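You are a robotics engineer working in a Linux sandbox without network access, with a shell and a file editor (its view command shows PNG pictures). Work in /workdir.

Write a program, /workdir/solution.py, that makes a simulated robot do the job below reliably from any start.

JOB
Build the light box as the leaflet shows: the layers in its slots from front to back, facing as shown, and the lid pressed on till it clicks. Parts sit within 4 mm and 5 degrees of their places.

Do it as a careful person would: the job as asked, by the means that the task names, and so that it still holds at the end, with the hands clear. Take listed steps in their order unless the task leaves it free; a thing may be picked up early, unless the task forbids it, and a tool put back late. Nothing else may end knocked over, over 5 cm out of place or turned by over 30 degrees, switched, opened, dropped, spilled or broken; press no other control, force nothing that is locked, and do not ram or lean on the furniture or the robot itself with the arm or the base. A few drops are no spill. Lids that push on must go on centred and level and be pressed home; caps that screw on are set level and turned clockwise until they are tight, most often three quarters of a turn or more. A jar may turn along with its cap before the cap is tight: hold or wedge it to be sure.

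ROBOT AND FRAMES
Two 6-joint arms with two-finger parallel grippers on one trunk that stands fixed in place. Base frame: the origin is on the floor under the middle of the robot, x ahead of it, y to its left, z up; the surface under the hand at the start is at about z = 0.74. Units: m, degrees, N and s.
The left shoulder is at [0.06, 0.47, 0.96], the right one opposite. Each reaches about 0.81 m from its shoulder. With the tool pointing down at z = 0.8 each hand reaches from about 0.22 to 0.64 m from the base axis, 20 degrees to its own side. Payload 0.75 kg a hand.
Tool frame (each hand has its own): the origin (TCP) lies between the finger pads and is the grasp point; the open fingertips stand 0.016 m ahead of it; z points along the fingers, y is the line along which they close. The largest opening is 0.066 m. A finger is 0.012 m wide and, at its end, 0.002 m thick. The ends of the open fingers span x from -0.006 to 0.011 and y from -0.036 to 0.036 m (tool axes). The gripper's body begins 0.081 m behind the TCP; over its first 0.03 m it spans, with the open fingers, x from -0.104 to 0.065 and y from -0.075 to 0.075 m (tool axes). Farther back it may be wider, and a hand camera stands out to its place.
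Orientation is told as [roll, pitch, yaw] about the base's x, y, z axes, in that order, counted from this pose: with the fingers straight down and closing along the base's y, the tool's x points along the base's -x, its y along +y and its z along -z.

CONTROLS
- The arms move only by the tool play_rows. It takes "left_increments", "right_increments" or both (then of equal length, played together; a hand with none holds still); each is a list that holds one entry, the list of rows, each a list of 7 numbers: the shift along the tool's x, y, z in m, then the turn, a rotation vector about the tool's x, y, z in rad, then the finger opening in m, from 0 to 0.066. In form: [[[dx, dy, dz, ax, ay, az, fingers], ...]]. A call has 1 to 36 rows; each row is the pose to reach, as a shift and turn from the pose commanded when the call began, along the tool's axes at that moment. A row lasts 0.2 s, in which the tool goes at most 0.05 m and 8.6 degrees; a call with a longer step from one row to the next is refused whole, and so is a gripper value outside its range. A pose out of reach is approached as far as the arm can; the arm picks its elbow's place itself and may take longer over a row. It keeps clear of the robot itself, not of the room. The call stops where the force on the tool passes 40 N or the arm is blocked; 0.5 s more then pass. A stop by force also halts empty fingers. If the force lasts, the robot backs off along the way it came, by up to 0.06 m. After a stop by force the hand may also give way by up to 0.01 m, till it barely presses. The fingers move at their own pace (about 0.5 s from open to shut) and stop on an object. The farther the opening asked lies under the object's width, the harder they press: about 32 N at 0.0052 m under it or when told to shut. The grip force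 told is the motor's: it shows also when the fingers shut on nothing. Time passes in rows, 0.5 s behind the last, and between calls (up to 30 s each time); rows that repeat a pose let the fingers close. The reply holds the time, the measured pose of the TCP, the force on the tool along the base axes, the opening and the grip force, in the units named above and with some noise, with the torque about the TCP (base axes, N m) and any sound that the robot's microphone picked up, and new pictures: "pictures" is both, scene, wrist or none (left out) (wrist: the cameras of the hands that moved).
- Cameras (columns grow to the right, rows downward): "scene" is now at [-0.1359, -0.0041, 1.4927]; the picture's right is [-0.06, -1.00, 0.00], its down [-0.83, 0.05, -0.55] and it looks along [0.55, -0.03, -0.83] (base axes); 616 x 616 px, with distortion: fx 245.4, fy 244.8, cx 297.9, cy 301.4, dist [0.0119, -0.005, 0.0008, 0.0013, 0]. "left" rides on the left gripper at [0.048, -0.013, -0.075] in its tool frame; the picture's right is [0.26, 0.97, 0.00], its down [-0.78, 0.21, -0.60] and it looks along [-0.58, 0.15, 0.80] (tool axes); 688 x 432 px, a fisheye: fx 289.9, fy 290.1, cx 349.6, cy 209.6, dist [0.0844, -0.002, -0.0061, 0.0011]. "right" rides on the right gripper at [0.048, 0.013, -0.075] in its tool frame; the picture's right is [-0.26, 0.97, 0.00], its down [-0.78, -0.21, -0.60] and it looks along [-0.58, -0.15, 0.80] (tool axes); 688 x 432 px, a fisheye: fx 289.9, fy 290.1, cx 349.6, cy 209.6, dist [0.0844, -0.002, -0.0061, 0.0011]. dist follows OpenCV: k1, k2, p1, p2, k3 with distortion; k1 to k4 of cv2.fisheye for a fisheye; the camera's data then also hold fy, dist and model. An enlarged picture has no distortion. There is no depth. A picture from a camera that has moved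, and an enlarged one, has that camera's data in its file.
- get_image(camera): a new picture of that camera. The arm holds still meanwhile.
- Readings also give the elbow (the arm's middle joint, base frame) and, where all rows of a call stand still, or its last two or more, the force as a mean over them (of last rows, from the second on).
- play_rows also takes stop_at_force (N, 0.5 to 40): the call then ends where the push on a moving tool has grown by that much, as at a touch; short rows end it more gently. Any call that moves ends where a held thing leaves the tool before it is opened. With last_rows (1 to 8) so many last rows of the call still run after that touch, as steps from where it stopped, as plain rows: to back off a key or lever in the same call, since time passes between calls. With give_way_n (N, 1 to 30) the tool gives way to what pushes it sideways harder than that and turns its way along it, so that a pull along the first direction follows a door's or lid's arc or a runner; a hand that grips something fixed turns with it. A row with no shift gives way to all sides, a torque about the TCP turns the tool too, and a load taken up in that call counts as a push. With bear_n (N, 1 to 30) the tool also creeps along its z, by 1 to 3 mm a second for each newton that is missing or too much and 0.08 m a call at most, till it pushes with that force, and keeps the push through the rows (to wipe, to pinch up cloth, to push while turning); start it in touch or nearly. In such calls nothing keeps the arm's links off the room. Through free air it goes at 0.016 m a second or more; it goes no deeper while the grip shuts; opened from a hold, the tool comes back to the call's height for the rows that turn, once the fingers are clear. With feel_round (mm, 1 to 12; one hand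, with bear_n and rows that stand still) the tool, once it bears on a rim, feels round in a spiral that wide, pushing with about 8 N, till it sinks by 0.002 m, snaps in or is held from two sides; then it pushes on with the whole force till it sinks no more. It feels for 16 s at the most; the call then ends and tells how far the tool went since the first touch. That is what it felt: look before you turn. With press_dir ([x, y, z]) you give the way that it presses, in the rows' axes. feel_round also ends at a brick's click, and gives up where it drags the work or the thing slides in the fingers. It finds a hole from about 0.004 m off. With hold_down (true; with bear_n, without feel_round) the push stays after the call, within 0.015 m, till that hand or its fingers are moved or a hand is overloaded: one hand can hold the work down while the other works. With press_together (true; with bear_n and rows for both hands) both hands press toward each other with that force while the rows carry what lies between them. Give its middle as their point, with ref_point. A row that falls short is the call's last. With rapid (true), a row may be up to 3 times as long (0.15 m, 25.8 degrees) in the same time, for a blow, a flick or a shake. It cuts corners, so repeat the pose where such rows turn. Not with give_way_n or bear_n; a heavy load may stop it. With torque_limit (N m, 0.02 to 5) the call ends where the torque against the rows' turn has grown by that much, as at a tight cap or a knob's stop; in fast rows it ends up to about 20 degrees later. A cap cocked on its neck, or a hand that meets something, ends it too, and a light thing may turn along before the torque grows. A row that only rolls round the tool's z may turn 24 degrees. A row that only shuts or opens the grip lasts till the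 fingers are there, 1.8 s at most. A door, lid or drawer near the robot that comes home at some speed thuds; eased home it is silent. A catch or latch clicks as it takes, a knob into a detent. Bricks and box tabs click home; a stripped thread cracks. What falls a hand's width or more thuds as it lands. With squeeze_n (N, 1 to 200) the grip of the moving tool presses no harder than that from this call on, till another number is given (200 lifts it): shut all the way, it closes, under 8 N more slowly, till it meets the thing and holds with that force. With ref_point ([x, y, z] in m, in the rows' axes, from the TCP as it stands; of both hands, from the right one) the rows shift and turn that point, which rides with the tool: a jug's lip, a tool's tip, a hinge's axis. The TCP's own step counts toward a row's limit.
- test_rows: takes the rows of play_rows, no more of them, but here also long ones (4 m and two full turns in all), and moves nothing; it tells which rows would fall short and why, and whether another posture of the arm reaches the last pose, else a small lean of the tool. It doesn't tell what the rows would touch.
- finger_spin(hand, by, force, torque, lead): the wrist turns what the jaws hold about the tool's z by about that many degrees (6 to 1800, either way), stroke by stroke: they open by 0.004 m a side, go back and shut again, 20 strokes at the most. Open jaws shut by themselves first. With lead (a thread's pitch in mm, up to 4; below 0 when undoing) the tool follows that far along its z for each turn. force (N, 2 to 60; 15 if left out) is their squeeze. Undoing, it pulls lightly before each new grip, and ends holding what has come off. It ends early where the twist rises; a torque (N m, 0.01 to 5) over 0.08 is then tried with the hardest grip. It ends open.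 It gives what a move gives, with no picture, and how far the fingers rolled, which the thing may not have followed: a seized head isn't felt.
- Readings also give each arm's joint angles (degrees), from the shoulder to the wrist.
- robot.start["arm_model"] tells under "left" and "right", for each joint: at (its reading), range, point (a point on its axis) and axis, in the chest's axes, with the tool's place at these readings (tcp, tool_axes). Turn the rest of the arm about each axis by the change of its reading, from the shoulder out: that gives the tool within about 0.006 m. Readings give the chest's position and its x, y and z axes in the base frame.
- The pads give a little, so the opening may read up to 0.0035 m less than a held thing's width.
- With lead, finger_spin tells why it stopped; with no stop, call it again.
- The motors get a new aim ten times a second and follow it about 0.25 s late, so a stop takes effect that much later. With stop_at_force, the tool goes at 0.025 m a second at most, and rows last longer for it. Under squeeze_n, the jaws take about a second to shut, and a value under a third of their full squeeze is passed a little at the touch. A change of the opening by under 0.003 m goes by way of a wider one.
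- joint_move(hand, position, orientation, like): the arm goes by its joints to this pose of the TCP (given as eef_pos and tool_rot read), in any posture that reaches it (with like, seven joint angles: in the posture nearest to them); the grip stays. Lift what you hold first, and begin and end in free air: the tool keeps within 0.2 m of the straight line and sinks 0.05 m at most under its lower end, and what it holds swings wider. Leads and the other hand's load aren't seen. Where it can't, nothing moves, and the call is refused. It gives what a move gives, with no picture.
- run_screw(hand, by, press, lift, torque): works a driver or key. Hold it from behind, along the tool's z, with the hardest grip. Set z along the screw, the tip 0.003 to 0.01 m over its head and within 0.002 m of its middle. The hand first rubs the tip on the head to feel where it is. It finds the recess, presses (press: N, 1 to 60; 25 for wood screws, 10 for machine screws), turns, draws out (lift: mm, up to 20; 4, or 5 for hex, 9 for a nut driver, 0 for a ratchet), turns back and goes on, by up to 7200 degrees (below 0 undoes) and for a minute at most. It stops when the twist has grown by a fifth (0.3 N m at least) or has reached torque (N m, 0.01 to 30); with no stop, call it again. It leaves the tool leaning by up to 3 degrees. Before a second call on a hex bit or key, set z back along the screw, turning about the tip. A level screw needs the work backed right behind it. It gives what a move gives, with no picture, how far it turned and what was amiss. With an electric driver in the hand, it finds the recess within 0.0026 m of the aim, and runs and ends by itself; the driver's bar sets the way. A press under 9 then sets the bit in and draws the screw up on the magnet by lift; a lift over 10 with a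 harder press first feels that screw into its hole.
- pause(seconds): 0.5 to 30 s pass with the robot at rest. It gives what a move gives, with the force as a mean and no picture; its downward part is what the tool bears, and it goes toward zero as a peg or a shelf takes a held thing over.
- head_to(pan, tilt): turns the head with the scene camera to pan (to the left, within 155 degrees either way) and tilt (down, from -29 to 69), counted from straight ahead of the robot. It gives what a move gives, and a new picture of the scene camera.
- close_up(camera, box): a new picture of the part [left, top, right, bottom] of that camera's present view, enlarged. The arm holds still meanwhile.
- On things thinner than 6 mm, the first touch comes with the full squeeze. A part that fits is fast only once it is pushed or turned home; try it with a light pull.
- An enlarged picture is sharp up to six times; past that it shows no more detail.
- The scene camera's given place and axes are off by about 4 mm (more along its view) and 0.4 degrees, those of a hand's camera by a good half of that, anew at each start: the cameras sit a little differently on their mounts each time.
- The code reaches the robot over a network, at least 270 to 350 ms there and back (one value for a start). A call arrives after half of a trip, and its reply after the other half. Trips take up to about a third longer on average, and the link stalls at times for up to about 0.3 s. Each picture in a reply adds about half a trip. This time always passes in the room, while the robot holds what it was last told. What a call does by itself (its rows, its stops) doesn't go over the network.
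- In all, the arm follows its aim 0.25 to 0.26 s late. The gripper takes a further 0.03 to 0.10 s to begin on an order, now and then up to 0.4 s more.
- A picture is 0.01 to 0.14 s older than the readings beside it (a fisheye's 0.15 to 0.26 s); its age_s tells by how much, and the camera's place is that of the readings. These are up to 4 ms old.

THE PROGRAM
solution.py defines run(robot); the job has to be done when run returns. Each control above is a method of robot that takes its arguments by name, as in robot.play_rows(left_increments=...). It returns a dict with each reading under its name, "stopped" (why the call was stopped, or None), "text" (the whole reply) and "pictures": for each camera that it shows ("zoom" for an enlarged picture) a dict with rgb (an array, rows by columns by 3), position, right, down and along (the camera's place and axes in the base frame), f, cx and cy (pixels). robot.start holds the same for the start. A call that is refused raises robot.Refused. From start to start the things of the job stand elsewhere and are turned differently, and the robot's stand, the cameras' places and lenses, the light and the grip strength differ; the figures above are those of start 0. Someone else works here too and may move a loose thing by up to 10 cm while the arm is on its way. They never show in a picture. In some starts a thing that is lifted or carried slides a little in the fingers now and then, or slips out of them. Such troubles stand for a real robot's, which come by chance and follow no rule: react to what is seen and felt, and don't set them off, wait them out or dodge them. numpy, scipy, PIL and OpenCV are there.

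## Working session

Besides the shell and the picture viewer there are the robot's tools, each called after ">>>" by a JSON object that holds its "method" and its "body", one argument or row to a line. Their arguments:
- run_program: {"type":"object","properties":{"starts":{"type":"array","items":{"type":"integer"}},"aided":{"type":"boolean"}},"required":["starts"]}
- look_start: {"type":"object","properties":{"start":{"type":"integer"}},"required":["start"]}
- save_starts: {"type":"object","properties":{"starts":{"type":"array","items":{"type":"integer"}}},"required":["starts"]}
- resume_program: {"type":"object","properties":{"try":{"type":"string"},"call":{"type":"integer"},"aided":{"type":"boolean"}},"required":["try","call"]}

Start 0 reads:
clock: 0.0
left_eef_pos: [0.3458, 0.0709, 0.9903]
left_tool_rot: [1.0, 0.8, -0.2]
left_contact_force: [0.1, 0.9, -0.7]
left_torque: [-0.02, -0.02, -0.02]
left_gripper_width: 0.066
left_grip_force: 0.0
left_joint angles: [54.4, 28.5, 0.0, 62.5, 0.0, 90.3, 54.2]
left_elbow: [0.1759, 0.3124, 1.1959]
right_eef_pos: [0.3604, -0.2119, 1.045]
right_tool_rot: [-0.8, 0.9, 0.1]
right_contact_force: [1.2, -0.1, -0.1]
right_torque: [0.03, -0.01, 0.0]
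right_gripper_width: 0.0661
right_grip_force: 0.1
right_joint angles: [40.7, 7.9, 0.0, 82.9, 0.0, 90.3, 40.5]
right_elbow: [0.1348, -0.4037, 1.2444]
chest position: [-0.0001, 0.0, 0.9601]
chest axes: [[1.0, 0.0, 0.0], [0.0, 1.0, 0.0], [0.0, 0.0, 1.0]]
head pan, tilt: [-3.3, 56.5]
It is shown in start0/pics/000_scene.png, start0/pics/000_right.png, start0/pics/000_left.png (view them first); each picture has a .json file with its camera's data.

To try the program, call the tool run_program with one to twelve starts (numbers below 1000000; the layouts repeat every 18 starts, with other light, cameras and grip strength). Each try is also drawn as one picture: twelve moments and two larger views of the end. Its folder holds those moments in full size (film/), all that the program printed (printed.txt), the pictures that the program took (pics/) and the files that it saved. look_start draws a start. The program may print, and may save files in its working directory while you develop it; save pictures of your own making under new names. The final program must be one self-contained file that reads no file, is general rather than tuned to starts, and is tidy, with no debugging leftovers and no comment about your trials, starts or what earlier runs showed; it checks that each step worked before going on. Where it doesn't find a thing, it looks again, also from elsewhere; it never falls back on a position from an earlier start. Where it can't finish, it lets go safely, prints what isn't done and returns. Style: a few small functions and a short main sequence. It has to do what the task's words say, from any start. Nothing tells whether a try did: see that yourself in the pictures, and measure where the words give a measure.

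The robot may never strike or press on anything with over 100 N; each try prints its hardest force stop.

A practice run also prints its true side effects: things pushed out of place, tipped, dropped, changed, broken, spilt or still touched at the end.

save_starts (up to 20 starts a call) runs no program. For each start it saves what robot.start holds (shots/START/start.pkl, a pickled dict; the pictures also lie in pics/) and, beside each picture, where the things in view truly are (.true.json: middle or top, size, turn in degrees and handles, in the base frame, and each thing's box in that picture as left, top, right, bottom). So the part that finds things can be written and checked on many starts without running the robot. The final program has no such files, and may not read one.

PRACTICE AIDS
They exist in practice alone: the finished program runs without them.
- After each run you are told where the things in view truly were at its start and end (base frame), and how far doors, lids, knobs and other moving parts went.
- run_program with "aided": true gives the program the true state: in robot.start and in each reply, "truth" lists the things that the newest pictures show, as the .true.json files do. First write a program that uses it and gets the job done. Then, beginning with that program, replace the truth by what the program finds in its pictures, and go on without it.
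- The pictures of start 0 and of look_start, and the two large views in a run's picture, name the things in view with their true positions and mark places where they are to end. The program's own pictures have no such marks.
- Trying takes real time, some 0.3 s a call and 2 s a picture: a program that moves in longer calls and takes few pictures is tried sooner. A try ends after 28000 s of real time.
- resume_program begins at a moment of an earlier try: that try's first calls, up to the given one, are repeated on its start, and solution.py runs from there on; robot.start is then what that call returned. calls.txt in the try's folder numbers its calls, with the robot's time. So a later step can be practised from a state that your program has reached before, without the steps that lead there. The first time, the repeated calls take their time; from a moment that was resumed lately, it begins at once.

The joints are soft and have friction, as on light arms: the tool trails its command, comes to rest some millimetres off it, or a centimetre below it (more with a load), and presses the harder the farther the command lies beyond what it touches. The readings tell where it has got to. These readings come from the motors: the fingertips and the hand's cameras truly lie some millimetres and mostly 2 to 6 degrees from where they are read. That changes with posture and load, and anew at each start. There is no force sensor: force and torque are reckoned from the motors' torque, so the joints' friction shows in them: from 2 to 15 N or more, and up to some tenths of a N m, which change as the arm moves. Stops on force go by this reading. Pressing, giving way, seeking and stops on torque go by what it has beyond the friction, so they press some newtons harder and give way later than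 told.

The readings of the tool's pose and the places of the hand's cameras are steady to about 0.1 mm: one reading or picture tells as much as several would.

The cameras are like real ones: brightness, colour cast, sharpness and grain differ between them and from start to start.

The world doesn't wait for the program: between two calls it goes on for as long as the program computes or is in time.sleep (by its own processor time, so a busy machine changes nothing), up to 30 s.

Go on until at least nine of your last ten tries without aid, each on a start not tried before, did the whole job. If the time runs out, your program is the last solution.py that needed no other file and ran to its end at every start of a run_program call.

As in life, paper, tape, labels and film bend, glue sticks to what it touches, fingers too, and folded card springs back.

```bash
cd /workdir; ls -laR . | head -50; nproc; free -g; python3 -c "import cv2, numpy, scipy; print(cv2.__version__, numpy.__version__, scipy.__version__)"; cat start0/pics/*.json
```

```text
.:
total 16
drwxr-xr-x  4 agent agent 4096 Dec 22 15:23 .
drwxr-xr-x 22 root  root  4096 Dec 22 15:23 ..
drwxr-xr-x  2 agent agent 4096 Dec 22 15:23 pics
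drwxr-xr-x  3 agent agent 4096 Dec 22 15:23 start0

./pics:
total 8
drwxr-xr-x 2 agent agent 4096 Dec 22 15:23 .
drwxr-xr-x 4 agent agent 4096 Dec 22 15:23 ..

./start0:
total 12
drwxr-xr-x 3 agent agent 4096 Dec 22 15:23 .
drwxr-xr-x 4 agent agent 4096 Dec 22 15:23 ..
drwxr-xr-x 2 agent agent 4096 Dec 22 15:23 pics

./start0/pics:
total 1240
drwxr-xr-x 2 agent agent   4096 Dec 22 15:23 .
drwxr-xr-x 3 agent agent   4096 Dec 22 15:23 ..
-rw-r--r-- 1 agent agent    273 Jan  1  1970 000_left.json
-rw-r--r-- 1 agent agent 406517 Jan  1  1970 000_left.png
-rw-r--r-- 1 agent agent    276 Jan  1  1970 000_right.json
-rw-r--r-- 1 agent agent 379385 Jan  1  1970 000_right.png
-rw-r--r-- 1 agent agent    278 Jan  1  1970 000_scene.json
-rw-r--r-- 1 agent agent 455506 Jan  1  1970 000_scene.png
2
               total        used        free      shared  buff/cache   available
Mem:               3           0           3           0           0           3
Swap:              0           0           0
4.12.0 2.3.5 1.16.1
{"position": [0.2995, 0.0573, 1.0662], "right": [-0.2516, 0.9676, 0.0213], "down": [0.7844, 0.191, 0.5901], "along": [0.5669, 0.1652, -0.8071], "f": 289.9, "cx": 349.6, "cy": 209.6, "fy": 290.1, "dist": [0.0844, -0.002, -0.0061, 0.0011], "model": "fisheye", "age_s": 0.204}{"position": [0.313, -0.1993, 1.1208], "right": [0.2544, 0.9669, -0.0164], "down": [0.7848, -0.1965, 0.5877], "along": [0.5651, -0.1625, -0.8089], "f": 289.9, "cx": 349.6, "cy": 209.6, "fy": 290.1, "dist": [0.0844, -0.002, -0.0061, 0.0011], "model": "fisheye", "age_s": 0.231}{"position": [-0.1359, -0.0041, 1.4927], "right": [-0.0575, -0.9983, 0.0], "down": [-0.8328, 0.0479, -0.5515], "along": [0.5506, -0.0317, -0.8341], "f": 245.4, "cx": 297.9, "cy": 301.4, "fy": 244.8, "dist": [0.0119, -0.005, 0.0008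, 0.0013, 0], "model": "radial", "age_s": 0.045}
```

View /workdir/start0/pics/000_scene.png

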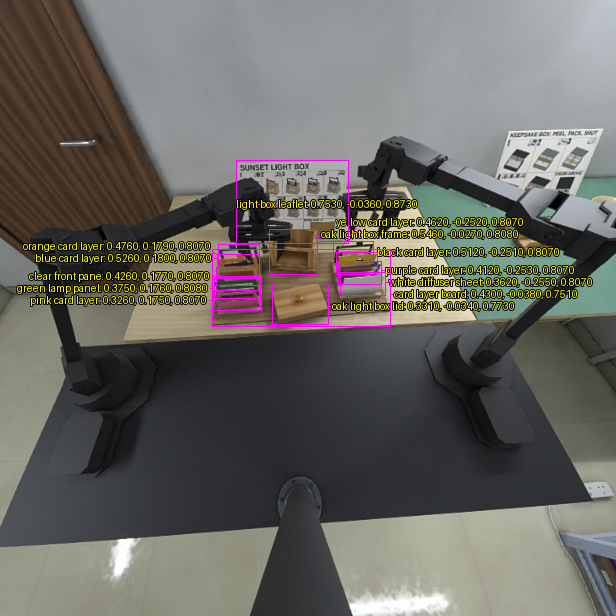

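View /workdir/start0/pics/000_right.png

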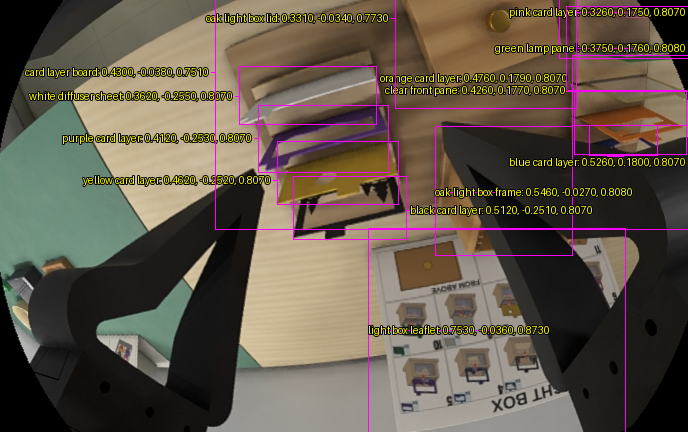

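View /workdir/start0/pics/000_left.png

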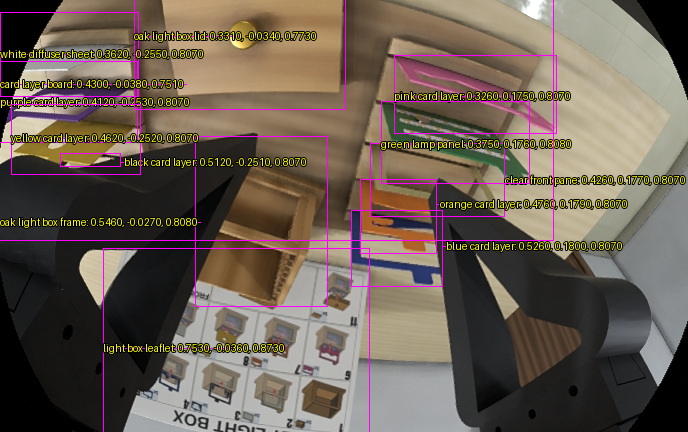

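>>> {"method": "save_starts", "body": {
  "starts": [0,1,2,3,4,5,6,7,8,9,10,11,12,13,14,15,16,17]
}}

```text
shots/0: start.pkl, pics/000_scene.true.json, pics/000_right.true.json, pics/000_left.true.json
shots/1: start.pkl, pics/000_scene.true.json, pics/000_right.true.json, pics/000_left.true.json
shots/2: start.pkl, pics/000_scene.true.json, pics/000_right.true.json, pics/000_left.true.json
shots/3: start.pkl, pics/000_scene.true.json, pics/000_right.true.json, pics/000_left.true.json
shots/4: start.pkl, pics/000_scene.true.json, pics/000_right.true.json, pics/000_left.true.json
shots/5: start.pkl, pics/000_scene.true.json, pics/000_right.true.json, pics/000_left.true.json
shots/6: start.pkl, pics/000_scene.true.json, pics/000_right.true.json, pics/000_left.true.json
shots/7: start.pkl, pics/000_scene.true.json, pics/000_right.true.json, pics/000_left.true.json
shots/8: start.pkl, pics/000_scene.true.json, pics/000_right.true.json, pics/000_left.true.json
shots/9: start.pkl, pics/000_scene.true.json, pics/000_right.true.json, pics/000_left.true.json
shots/10: start.pkl, pics/000_scene.true.json, pics/000_right.true.json, pics/000_left.true.json
shots/11: start.pkl, pics/000_scene.true.json, pics/000_right.true.json, pics/000_left.true.json
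shots/12: start.pkl, pics/000_scene.true.json, pics/000_right.true.json, pics/000_left.true.json
shots/13: start.pkl, pics/000_scene.true.json, pics/000_right.true.json, pics/000_left.true.json
shots/14: start.pkl, pics/000_scene.true.json, pics/000_right.true.json, pics/000_left.true.json
shots/15: start.pkl, pics/000_scene.true.json, pics/000_right.true.json, pics/000_left.true.json
shots/16: start.pkl, pics/000_scene.true.json, pics/000_right.true.json, pics/000_left.true.json
shots/17: start.pkl, pics/000_scene.true.json, pics/000_right.true.json, pics/000_left.true.json
```

>>> {"method": "look_start", "body": {
  "start": 1
}}

```text
clock: 0.0
left_eef_pos: [0.3093, 0.1734, 1.1076]
left_tool_rot: [1.0, 0.8, -0.1]
left_contact_force: [-0.2, 0.8, 0.2]
left_torque: [-0.04, 0.02, 0.01]
left_gripper_width: 0.0659
left_grip_force: 0.1
left_joint angles: [49.9, 7.3, 0.0, 71.7, 0.0, 102.3, 49.8]
left_elbow: [0.1236, 0.3966, 1.25]
right_eef_pos: [0.2772, -0.0795, 1.0577]
right_tool_rot: [-1.0, 0.6, 0.3]
right_contact_force: [-1.0, -0.1, -0.6]
right_torque: [-0.02, 0.01, -0.01]
right_gripper_width: 0.066
right_grip_force: 0.0
right_joint angles: [60.9, 18.8, 0.0, 65.1, 0.0, 97.4, 60.6]
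right_elbow: [0.1358, -0.3368, 1.2245]
chest position: [0.0, 0.0001, 0.9599]
chest axes: [[1.0, 0.0, 0.0], [0.0, 1.0, 0.0], [0.0, 0.0, 1.0]]
head pan, tilt: [9.1, 49.8]
pictures: runs/002_start1/pics/000_scene.png, runs/002_start1/pics/000_right.png, runs/002_start1/pics/000_left.png
```

```bash
cd /workdir; ls -R shots/0; cat shots/0/pics/000_scene.true.json | python3 -m json.tool --compact | head -c 8000; echo; python3 -c "
import pickle
d=pickle.load(open('shots/0/start.pkl','rb'))
for k,v in d.items():
    if k=='pictures':
        for c,p in v.items(): print(c,{kk:(vv if kk!='rgb' else vv.shape) for kk,vv in p.items()})
    else: print(k,repr(v))
"
```

```text
shots/0:
pics
start.pkl

shots/0/pics:
000_left.json
000_left.png
000_left.true.json
000_right.json
000_right.png
000_right.true.json
000_scene.json
000_scene.png
000_scene.true.json
{"time_s":0.0,"things":[{"name":"oak light box frame","centre":[0.546,-0.027,0.808],"size":[0.18,0.12,0.12],"yaw":-100.0,"tilt":0,"foot_top_z":[0.748,0.868],"box":[269,229,317,274]},{"name":"clear front pane","centre":[0.426,0.177,0.807],"size":[0.138,0.002,0.119],"yaw":-88.0,"tilt":1,"foot_top_z":[0.748,0.867],"box":[216,267,259,285]},{"name":"black card layer","centre":[0.512,-0.251,0.807],"size":[0.138,0.002,0.119],"yaw":-88.0,"tilt":1,"foot_top_z":[0.748,0.867],"box":[333,241,373,263]},{"name":"blue card layer","centre":[0.526,0.18,0.807],"size":[0.138,0.002,0.119],"yaw":-88.0,"tilt":2,"foot_top_z":[0.748,0.867],"box":[218,244,259,267]},{"name":"purple card layer","centre":[0.412,-0.253,0.807],"size":[0.138,0.002,0.119],"yaw":-88.0,"tilt":2,"foot_top_z":[0.748,0.867],"box":[338,261,381,284]},{"name":"pink card layer","centre":[0.326,0.175,0.807],"size":[0.138,0.002,0.119],"yaw":-88.0,"tilt":2,"foot_top_z":[0.748,0.867],"box":[213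,290,260,310]},{"name":"orange card layer","centre":[0.476,0.179,0.807],"size":[0.138,0.002,0.119],"yaw":-88.0,"tilt":2,"foot_top_z":[0.748,0.867],"box":[217,254,259,276]},{"name":"yellow card layer","centre":[0.462,-0.252,0.807],"size":[0.138,0.002,0.119],"yaw":-88.0,"tilt":1,"foot_top_z":[0.748,0.867],"box":[336,252,377,274]},{"name":"white diffuser sheet","centre":[0.362,-0.255,0.807],"size":[0.138,0.002,0.119],"yaw":-88.0,"tilt":1,"foot_top_z":[0.748,0.867],"box":[340,272,385,295]},{"name":"green lamp panel","centre":[0.375,0.176,0.808],"size":[0.138,0.004,0.119],"yaw":-88.0,"tilt":1,"foot_top_z":[0.748,0.867],"box":[214,278,260,298]},{"name":"oak light box lid","centre":[0.331,-0.034,0.773],"size":[0.172,0.116,0.05],"yaw":-79.0,"tilt":0,"foot_top_z":[0.748,0.798],"box":[272,283,328,324]},{"name":"card layer board","centre":[0.43,-0.038,0.751],"size":[0.62,0.3,0.022],"yaw":-88.0,"tilt":0,"foot_top_z":[0.74,0.762],"box":[212,249,390,326]},{"name":"light box leaflet","centre":[0.753,-0.036,0.873],"size":[0.42,0.193,0.265],"yaw":-92.0,"tilt":0,"foot_top_z":[0.74,1.005],"box":[236,160,348,243]}]}

stopped None
text 'clock: 0.0\nleft_eef_pos: [0.3458, 0.0709, 0.9903]\nleft_tool_rot: [1.0, 0.8, -0.2]\nleft_contact_force: [0.1, 0.9, -0.7]\nleft_torque: [-0.02, -0.02, -0.02]\nleft_gripper_width: 0.066\nleft_grip_force: 0.0\nleft_joint angles: [54.4, 28.5, 0.0, 62.5, 0.0, 90.3, 54.2]\nleft_elbow: [0.1759, 0.3124, 1.1959]\nright_eef_pos: [0.3604, -0.2119, 1.045]\nright_tool_rot: [-0.8, 0.9, 0.1]\nright_contact_force: [1.2, -0.1, -0.1]\nright_torque: [0.03, -0.01, 0.0]\nright_gripper_width: 0.0661\nright_grip_force: 0.1\nright_joint angles: [40.7, 7.9, 0.0, 82.9, 0.0, 90.3, 40.5]\nright_elbow: [0.1348, -0.4037, 1.2444]\nchest position: [-0.0001, 0.0, 0.9601]\nchest axes: [[1.0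, 0.0, 0.0], [0.0, 1.0, 0.0], [0.0, 0.0, 1.0]]\nhead pan, tilt: [-3.3, 56.5]'
clock 0.0
left_eef_pos [0.3458, 0.0709, 0.9903]
left_tool_rot [1.0, 0.8, -0.2]
left_contact_force [0.1, 0.9, -0.7]
left_torque [-0.02, -0.02, -0.02]
left_gripper_width 0.066
left_grip_force 0.0
left_joint angles [54.4, 28.5, 0.0, 62.5, 0.0, 90.3, 54.2]
left_elbow [0.1759, 0.3124, 1.1959]
right_eef_pos [0.3604, -0.2119, 1.045]
right_tool_rot [-0.8, 0.9, 0.1]
right_contact_force [1.2, -0.1, -0.1]
right_torque [0.03, -0.01, 0.0]
right_gripper_width 0.0661
right_grip_force 0.1
right_joint angles [40.7, 7.9, 0.0, 82.9, 0.0, 90.3, 40.5]
right_elbow [0.1348, -0.4037, 1.2444]
chest position [-0.0001, 0.0, 0.9601]
chest axes [[1.0, 0.0, 0.0], [0.0, 1.0, 0.0], [0.0, 0.0, 1.0]]
head pan, tilt [-3.3, 56.5]
scene {'position': array([-0.1359, -0.0041,  1.4927]), 'right': array([-0.0575, -0.9983,  0.    ]), 'down': array([-0.8328,  0.0479, -0.5515]), 'along': array([ 0.5506, -0.0317, -0.8341]), 'f': 245.4, 'cx': 297.9, 'cy': 301.4, 'fy': 244.8, 'dist': array([ 0.0119, -0.005 ,  0.0008,  0.0013,  0.    ]), 'model': 'radial', 'age_s': 0.045, 'rgb': (616, 616, 3)}
right {'position': array([ 0.313 , -0.1993,  1.1208]), 'right': array([ 0.2544,  0.9669, -0.0164]), 'down': array([ 0.7848, -0.1965,  0.5877]), 'along': array([ 0.5651, -0.1625, -0.8089]), 'f': 289.9, 'cx': 349.6, 'cy': 209.6, 'fy': 290.1, 'dist': array([ 0.0844, -0.002 , -0.0061,  0.0011]), 'model': 'fisheye', 'age_s': 0.231, 'rgb': (432, 688, 3)}
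left {'position': array([0.2995, 0.0573, 1.0662]), 'right': array([-0.2516,  0.9676,  0.0213]), 'down': array([0.7844, 0.191 , 0.5901]), 'along': array([ 0.5669,  0.1652, -0.8071]), 'f': 289.9, 'cx': 349.6, 'cy': 209.6, 'fy': 290.1, 'dist': array([ 0.0844, -0.002 , -0.0061,  0.0011]), 'model': 'fisheye', 'age_s': 0.204, 'rgb': (432, 688, 3)}
arm_model {'left': {'at': [54.39, 28.5, 0.0, 62.53, 0.05, 90.29, 54.15], 'range': [[-175.0, 175.0], [-104.0, 70.0], [0.0, 0.0], [2.0, 178.0], [-175.0, 175.0], [-105.0, 126.0], [-175.0, 175.0]], 'point': [[0.06, 0.47, -0.0481], [0.06, 0.47, 0.0], [0.06, 0.47, 0.0], [0.1738, 0.3111, 0.2352], [0.2903, 0.1485, 0.2317], [0.3485, 0.0672, 0.2299], [0.347, 0.0691, 0.1251]], 'axis': [[0.0, 0.0, -1.0], [0.813, 0.5823, 0.0], [0.0, 0.0, 0.0], [0.813, 0.5823, 0.0], [-0.5822, 0.8128, 0.0179], [0.8129, 0.5823, -0.0008], [0.014, -0.0182, 0.9997]], 'slides': [False, False, False, False, False, False, False], 'tcp': [0.3458, 0.0709, 0.0302], 'tool_axes': [[-0.9999, 0.0032, 0.0133], [0.0034, 0.9998, 0.0181], [-0.0132, 0.0182, -0.9997]]}, 'right': {'at': [40.69, 7.9, 0.0, 82.93, 0.01, 90.35, 40.49], 'range': [[-175.0, 175.0], [-104.0, 70.0], [0.0, 0.0], [2.0, 178.0], [-175.0, 175.0], [-105.0, 126.0], [-175.0, 175.0]], 'point': [[0.06, -0.47, -0.048], [0.06, -0.47, 0.0], [0.06, -0.47, 0.0], [0.136, -0.4046, 0.289], [0.2876, -0.2743, 0.2861], [0.3635, -0.2091, 0.2846], [0.3618, -0.2105, 0.1799]], 'axis': [[0.0, 0.0, 1.0], [-0.652, 0.7583, 0.0], [0.0, 0.0, 0.0], [-0.652, 0.7583, 0.0], [0.7582, 0.6519, -0.0145], [-0.652, 0.7583, 0.0001], [-0.0157, -0.0133, -0.9998]], 'slides': [False, False, False, False, False, False, False], 'tcp': [0.3604, -0.2117, 0.0849], 'tool_axes': [[-0.9999, -0.0026, 0.0149], [-0.0028, 0.9999, -0.0133], [-0.0149, -0.0133, -0.9998]]}}
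```

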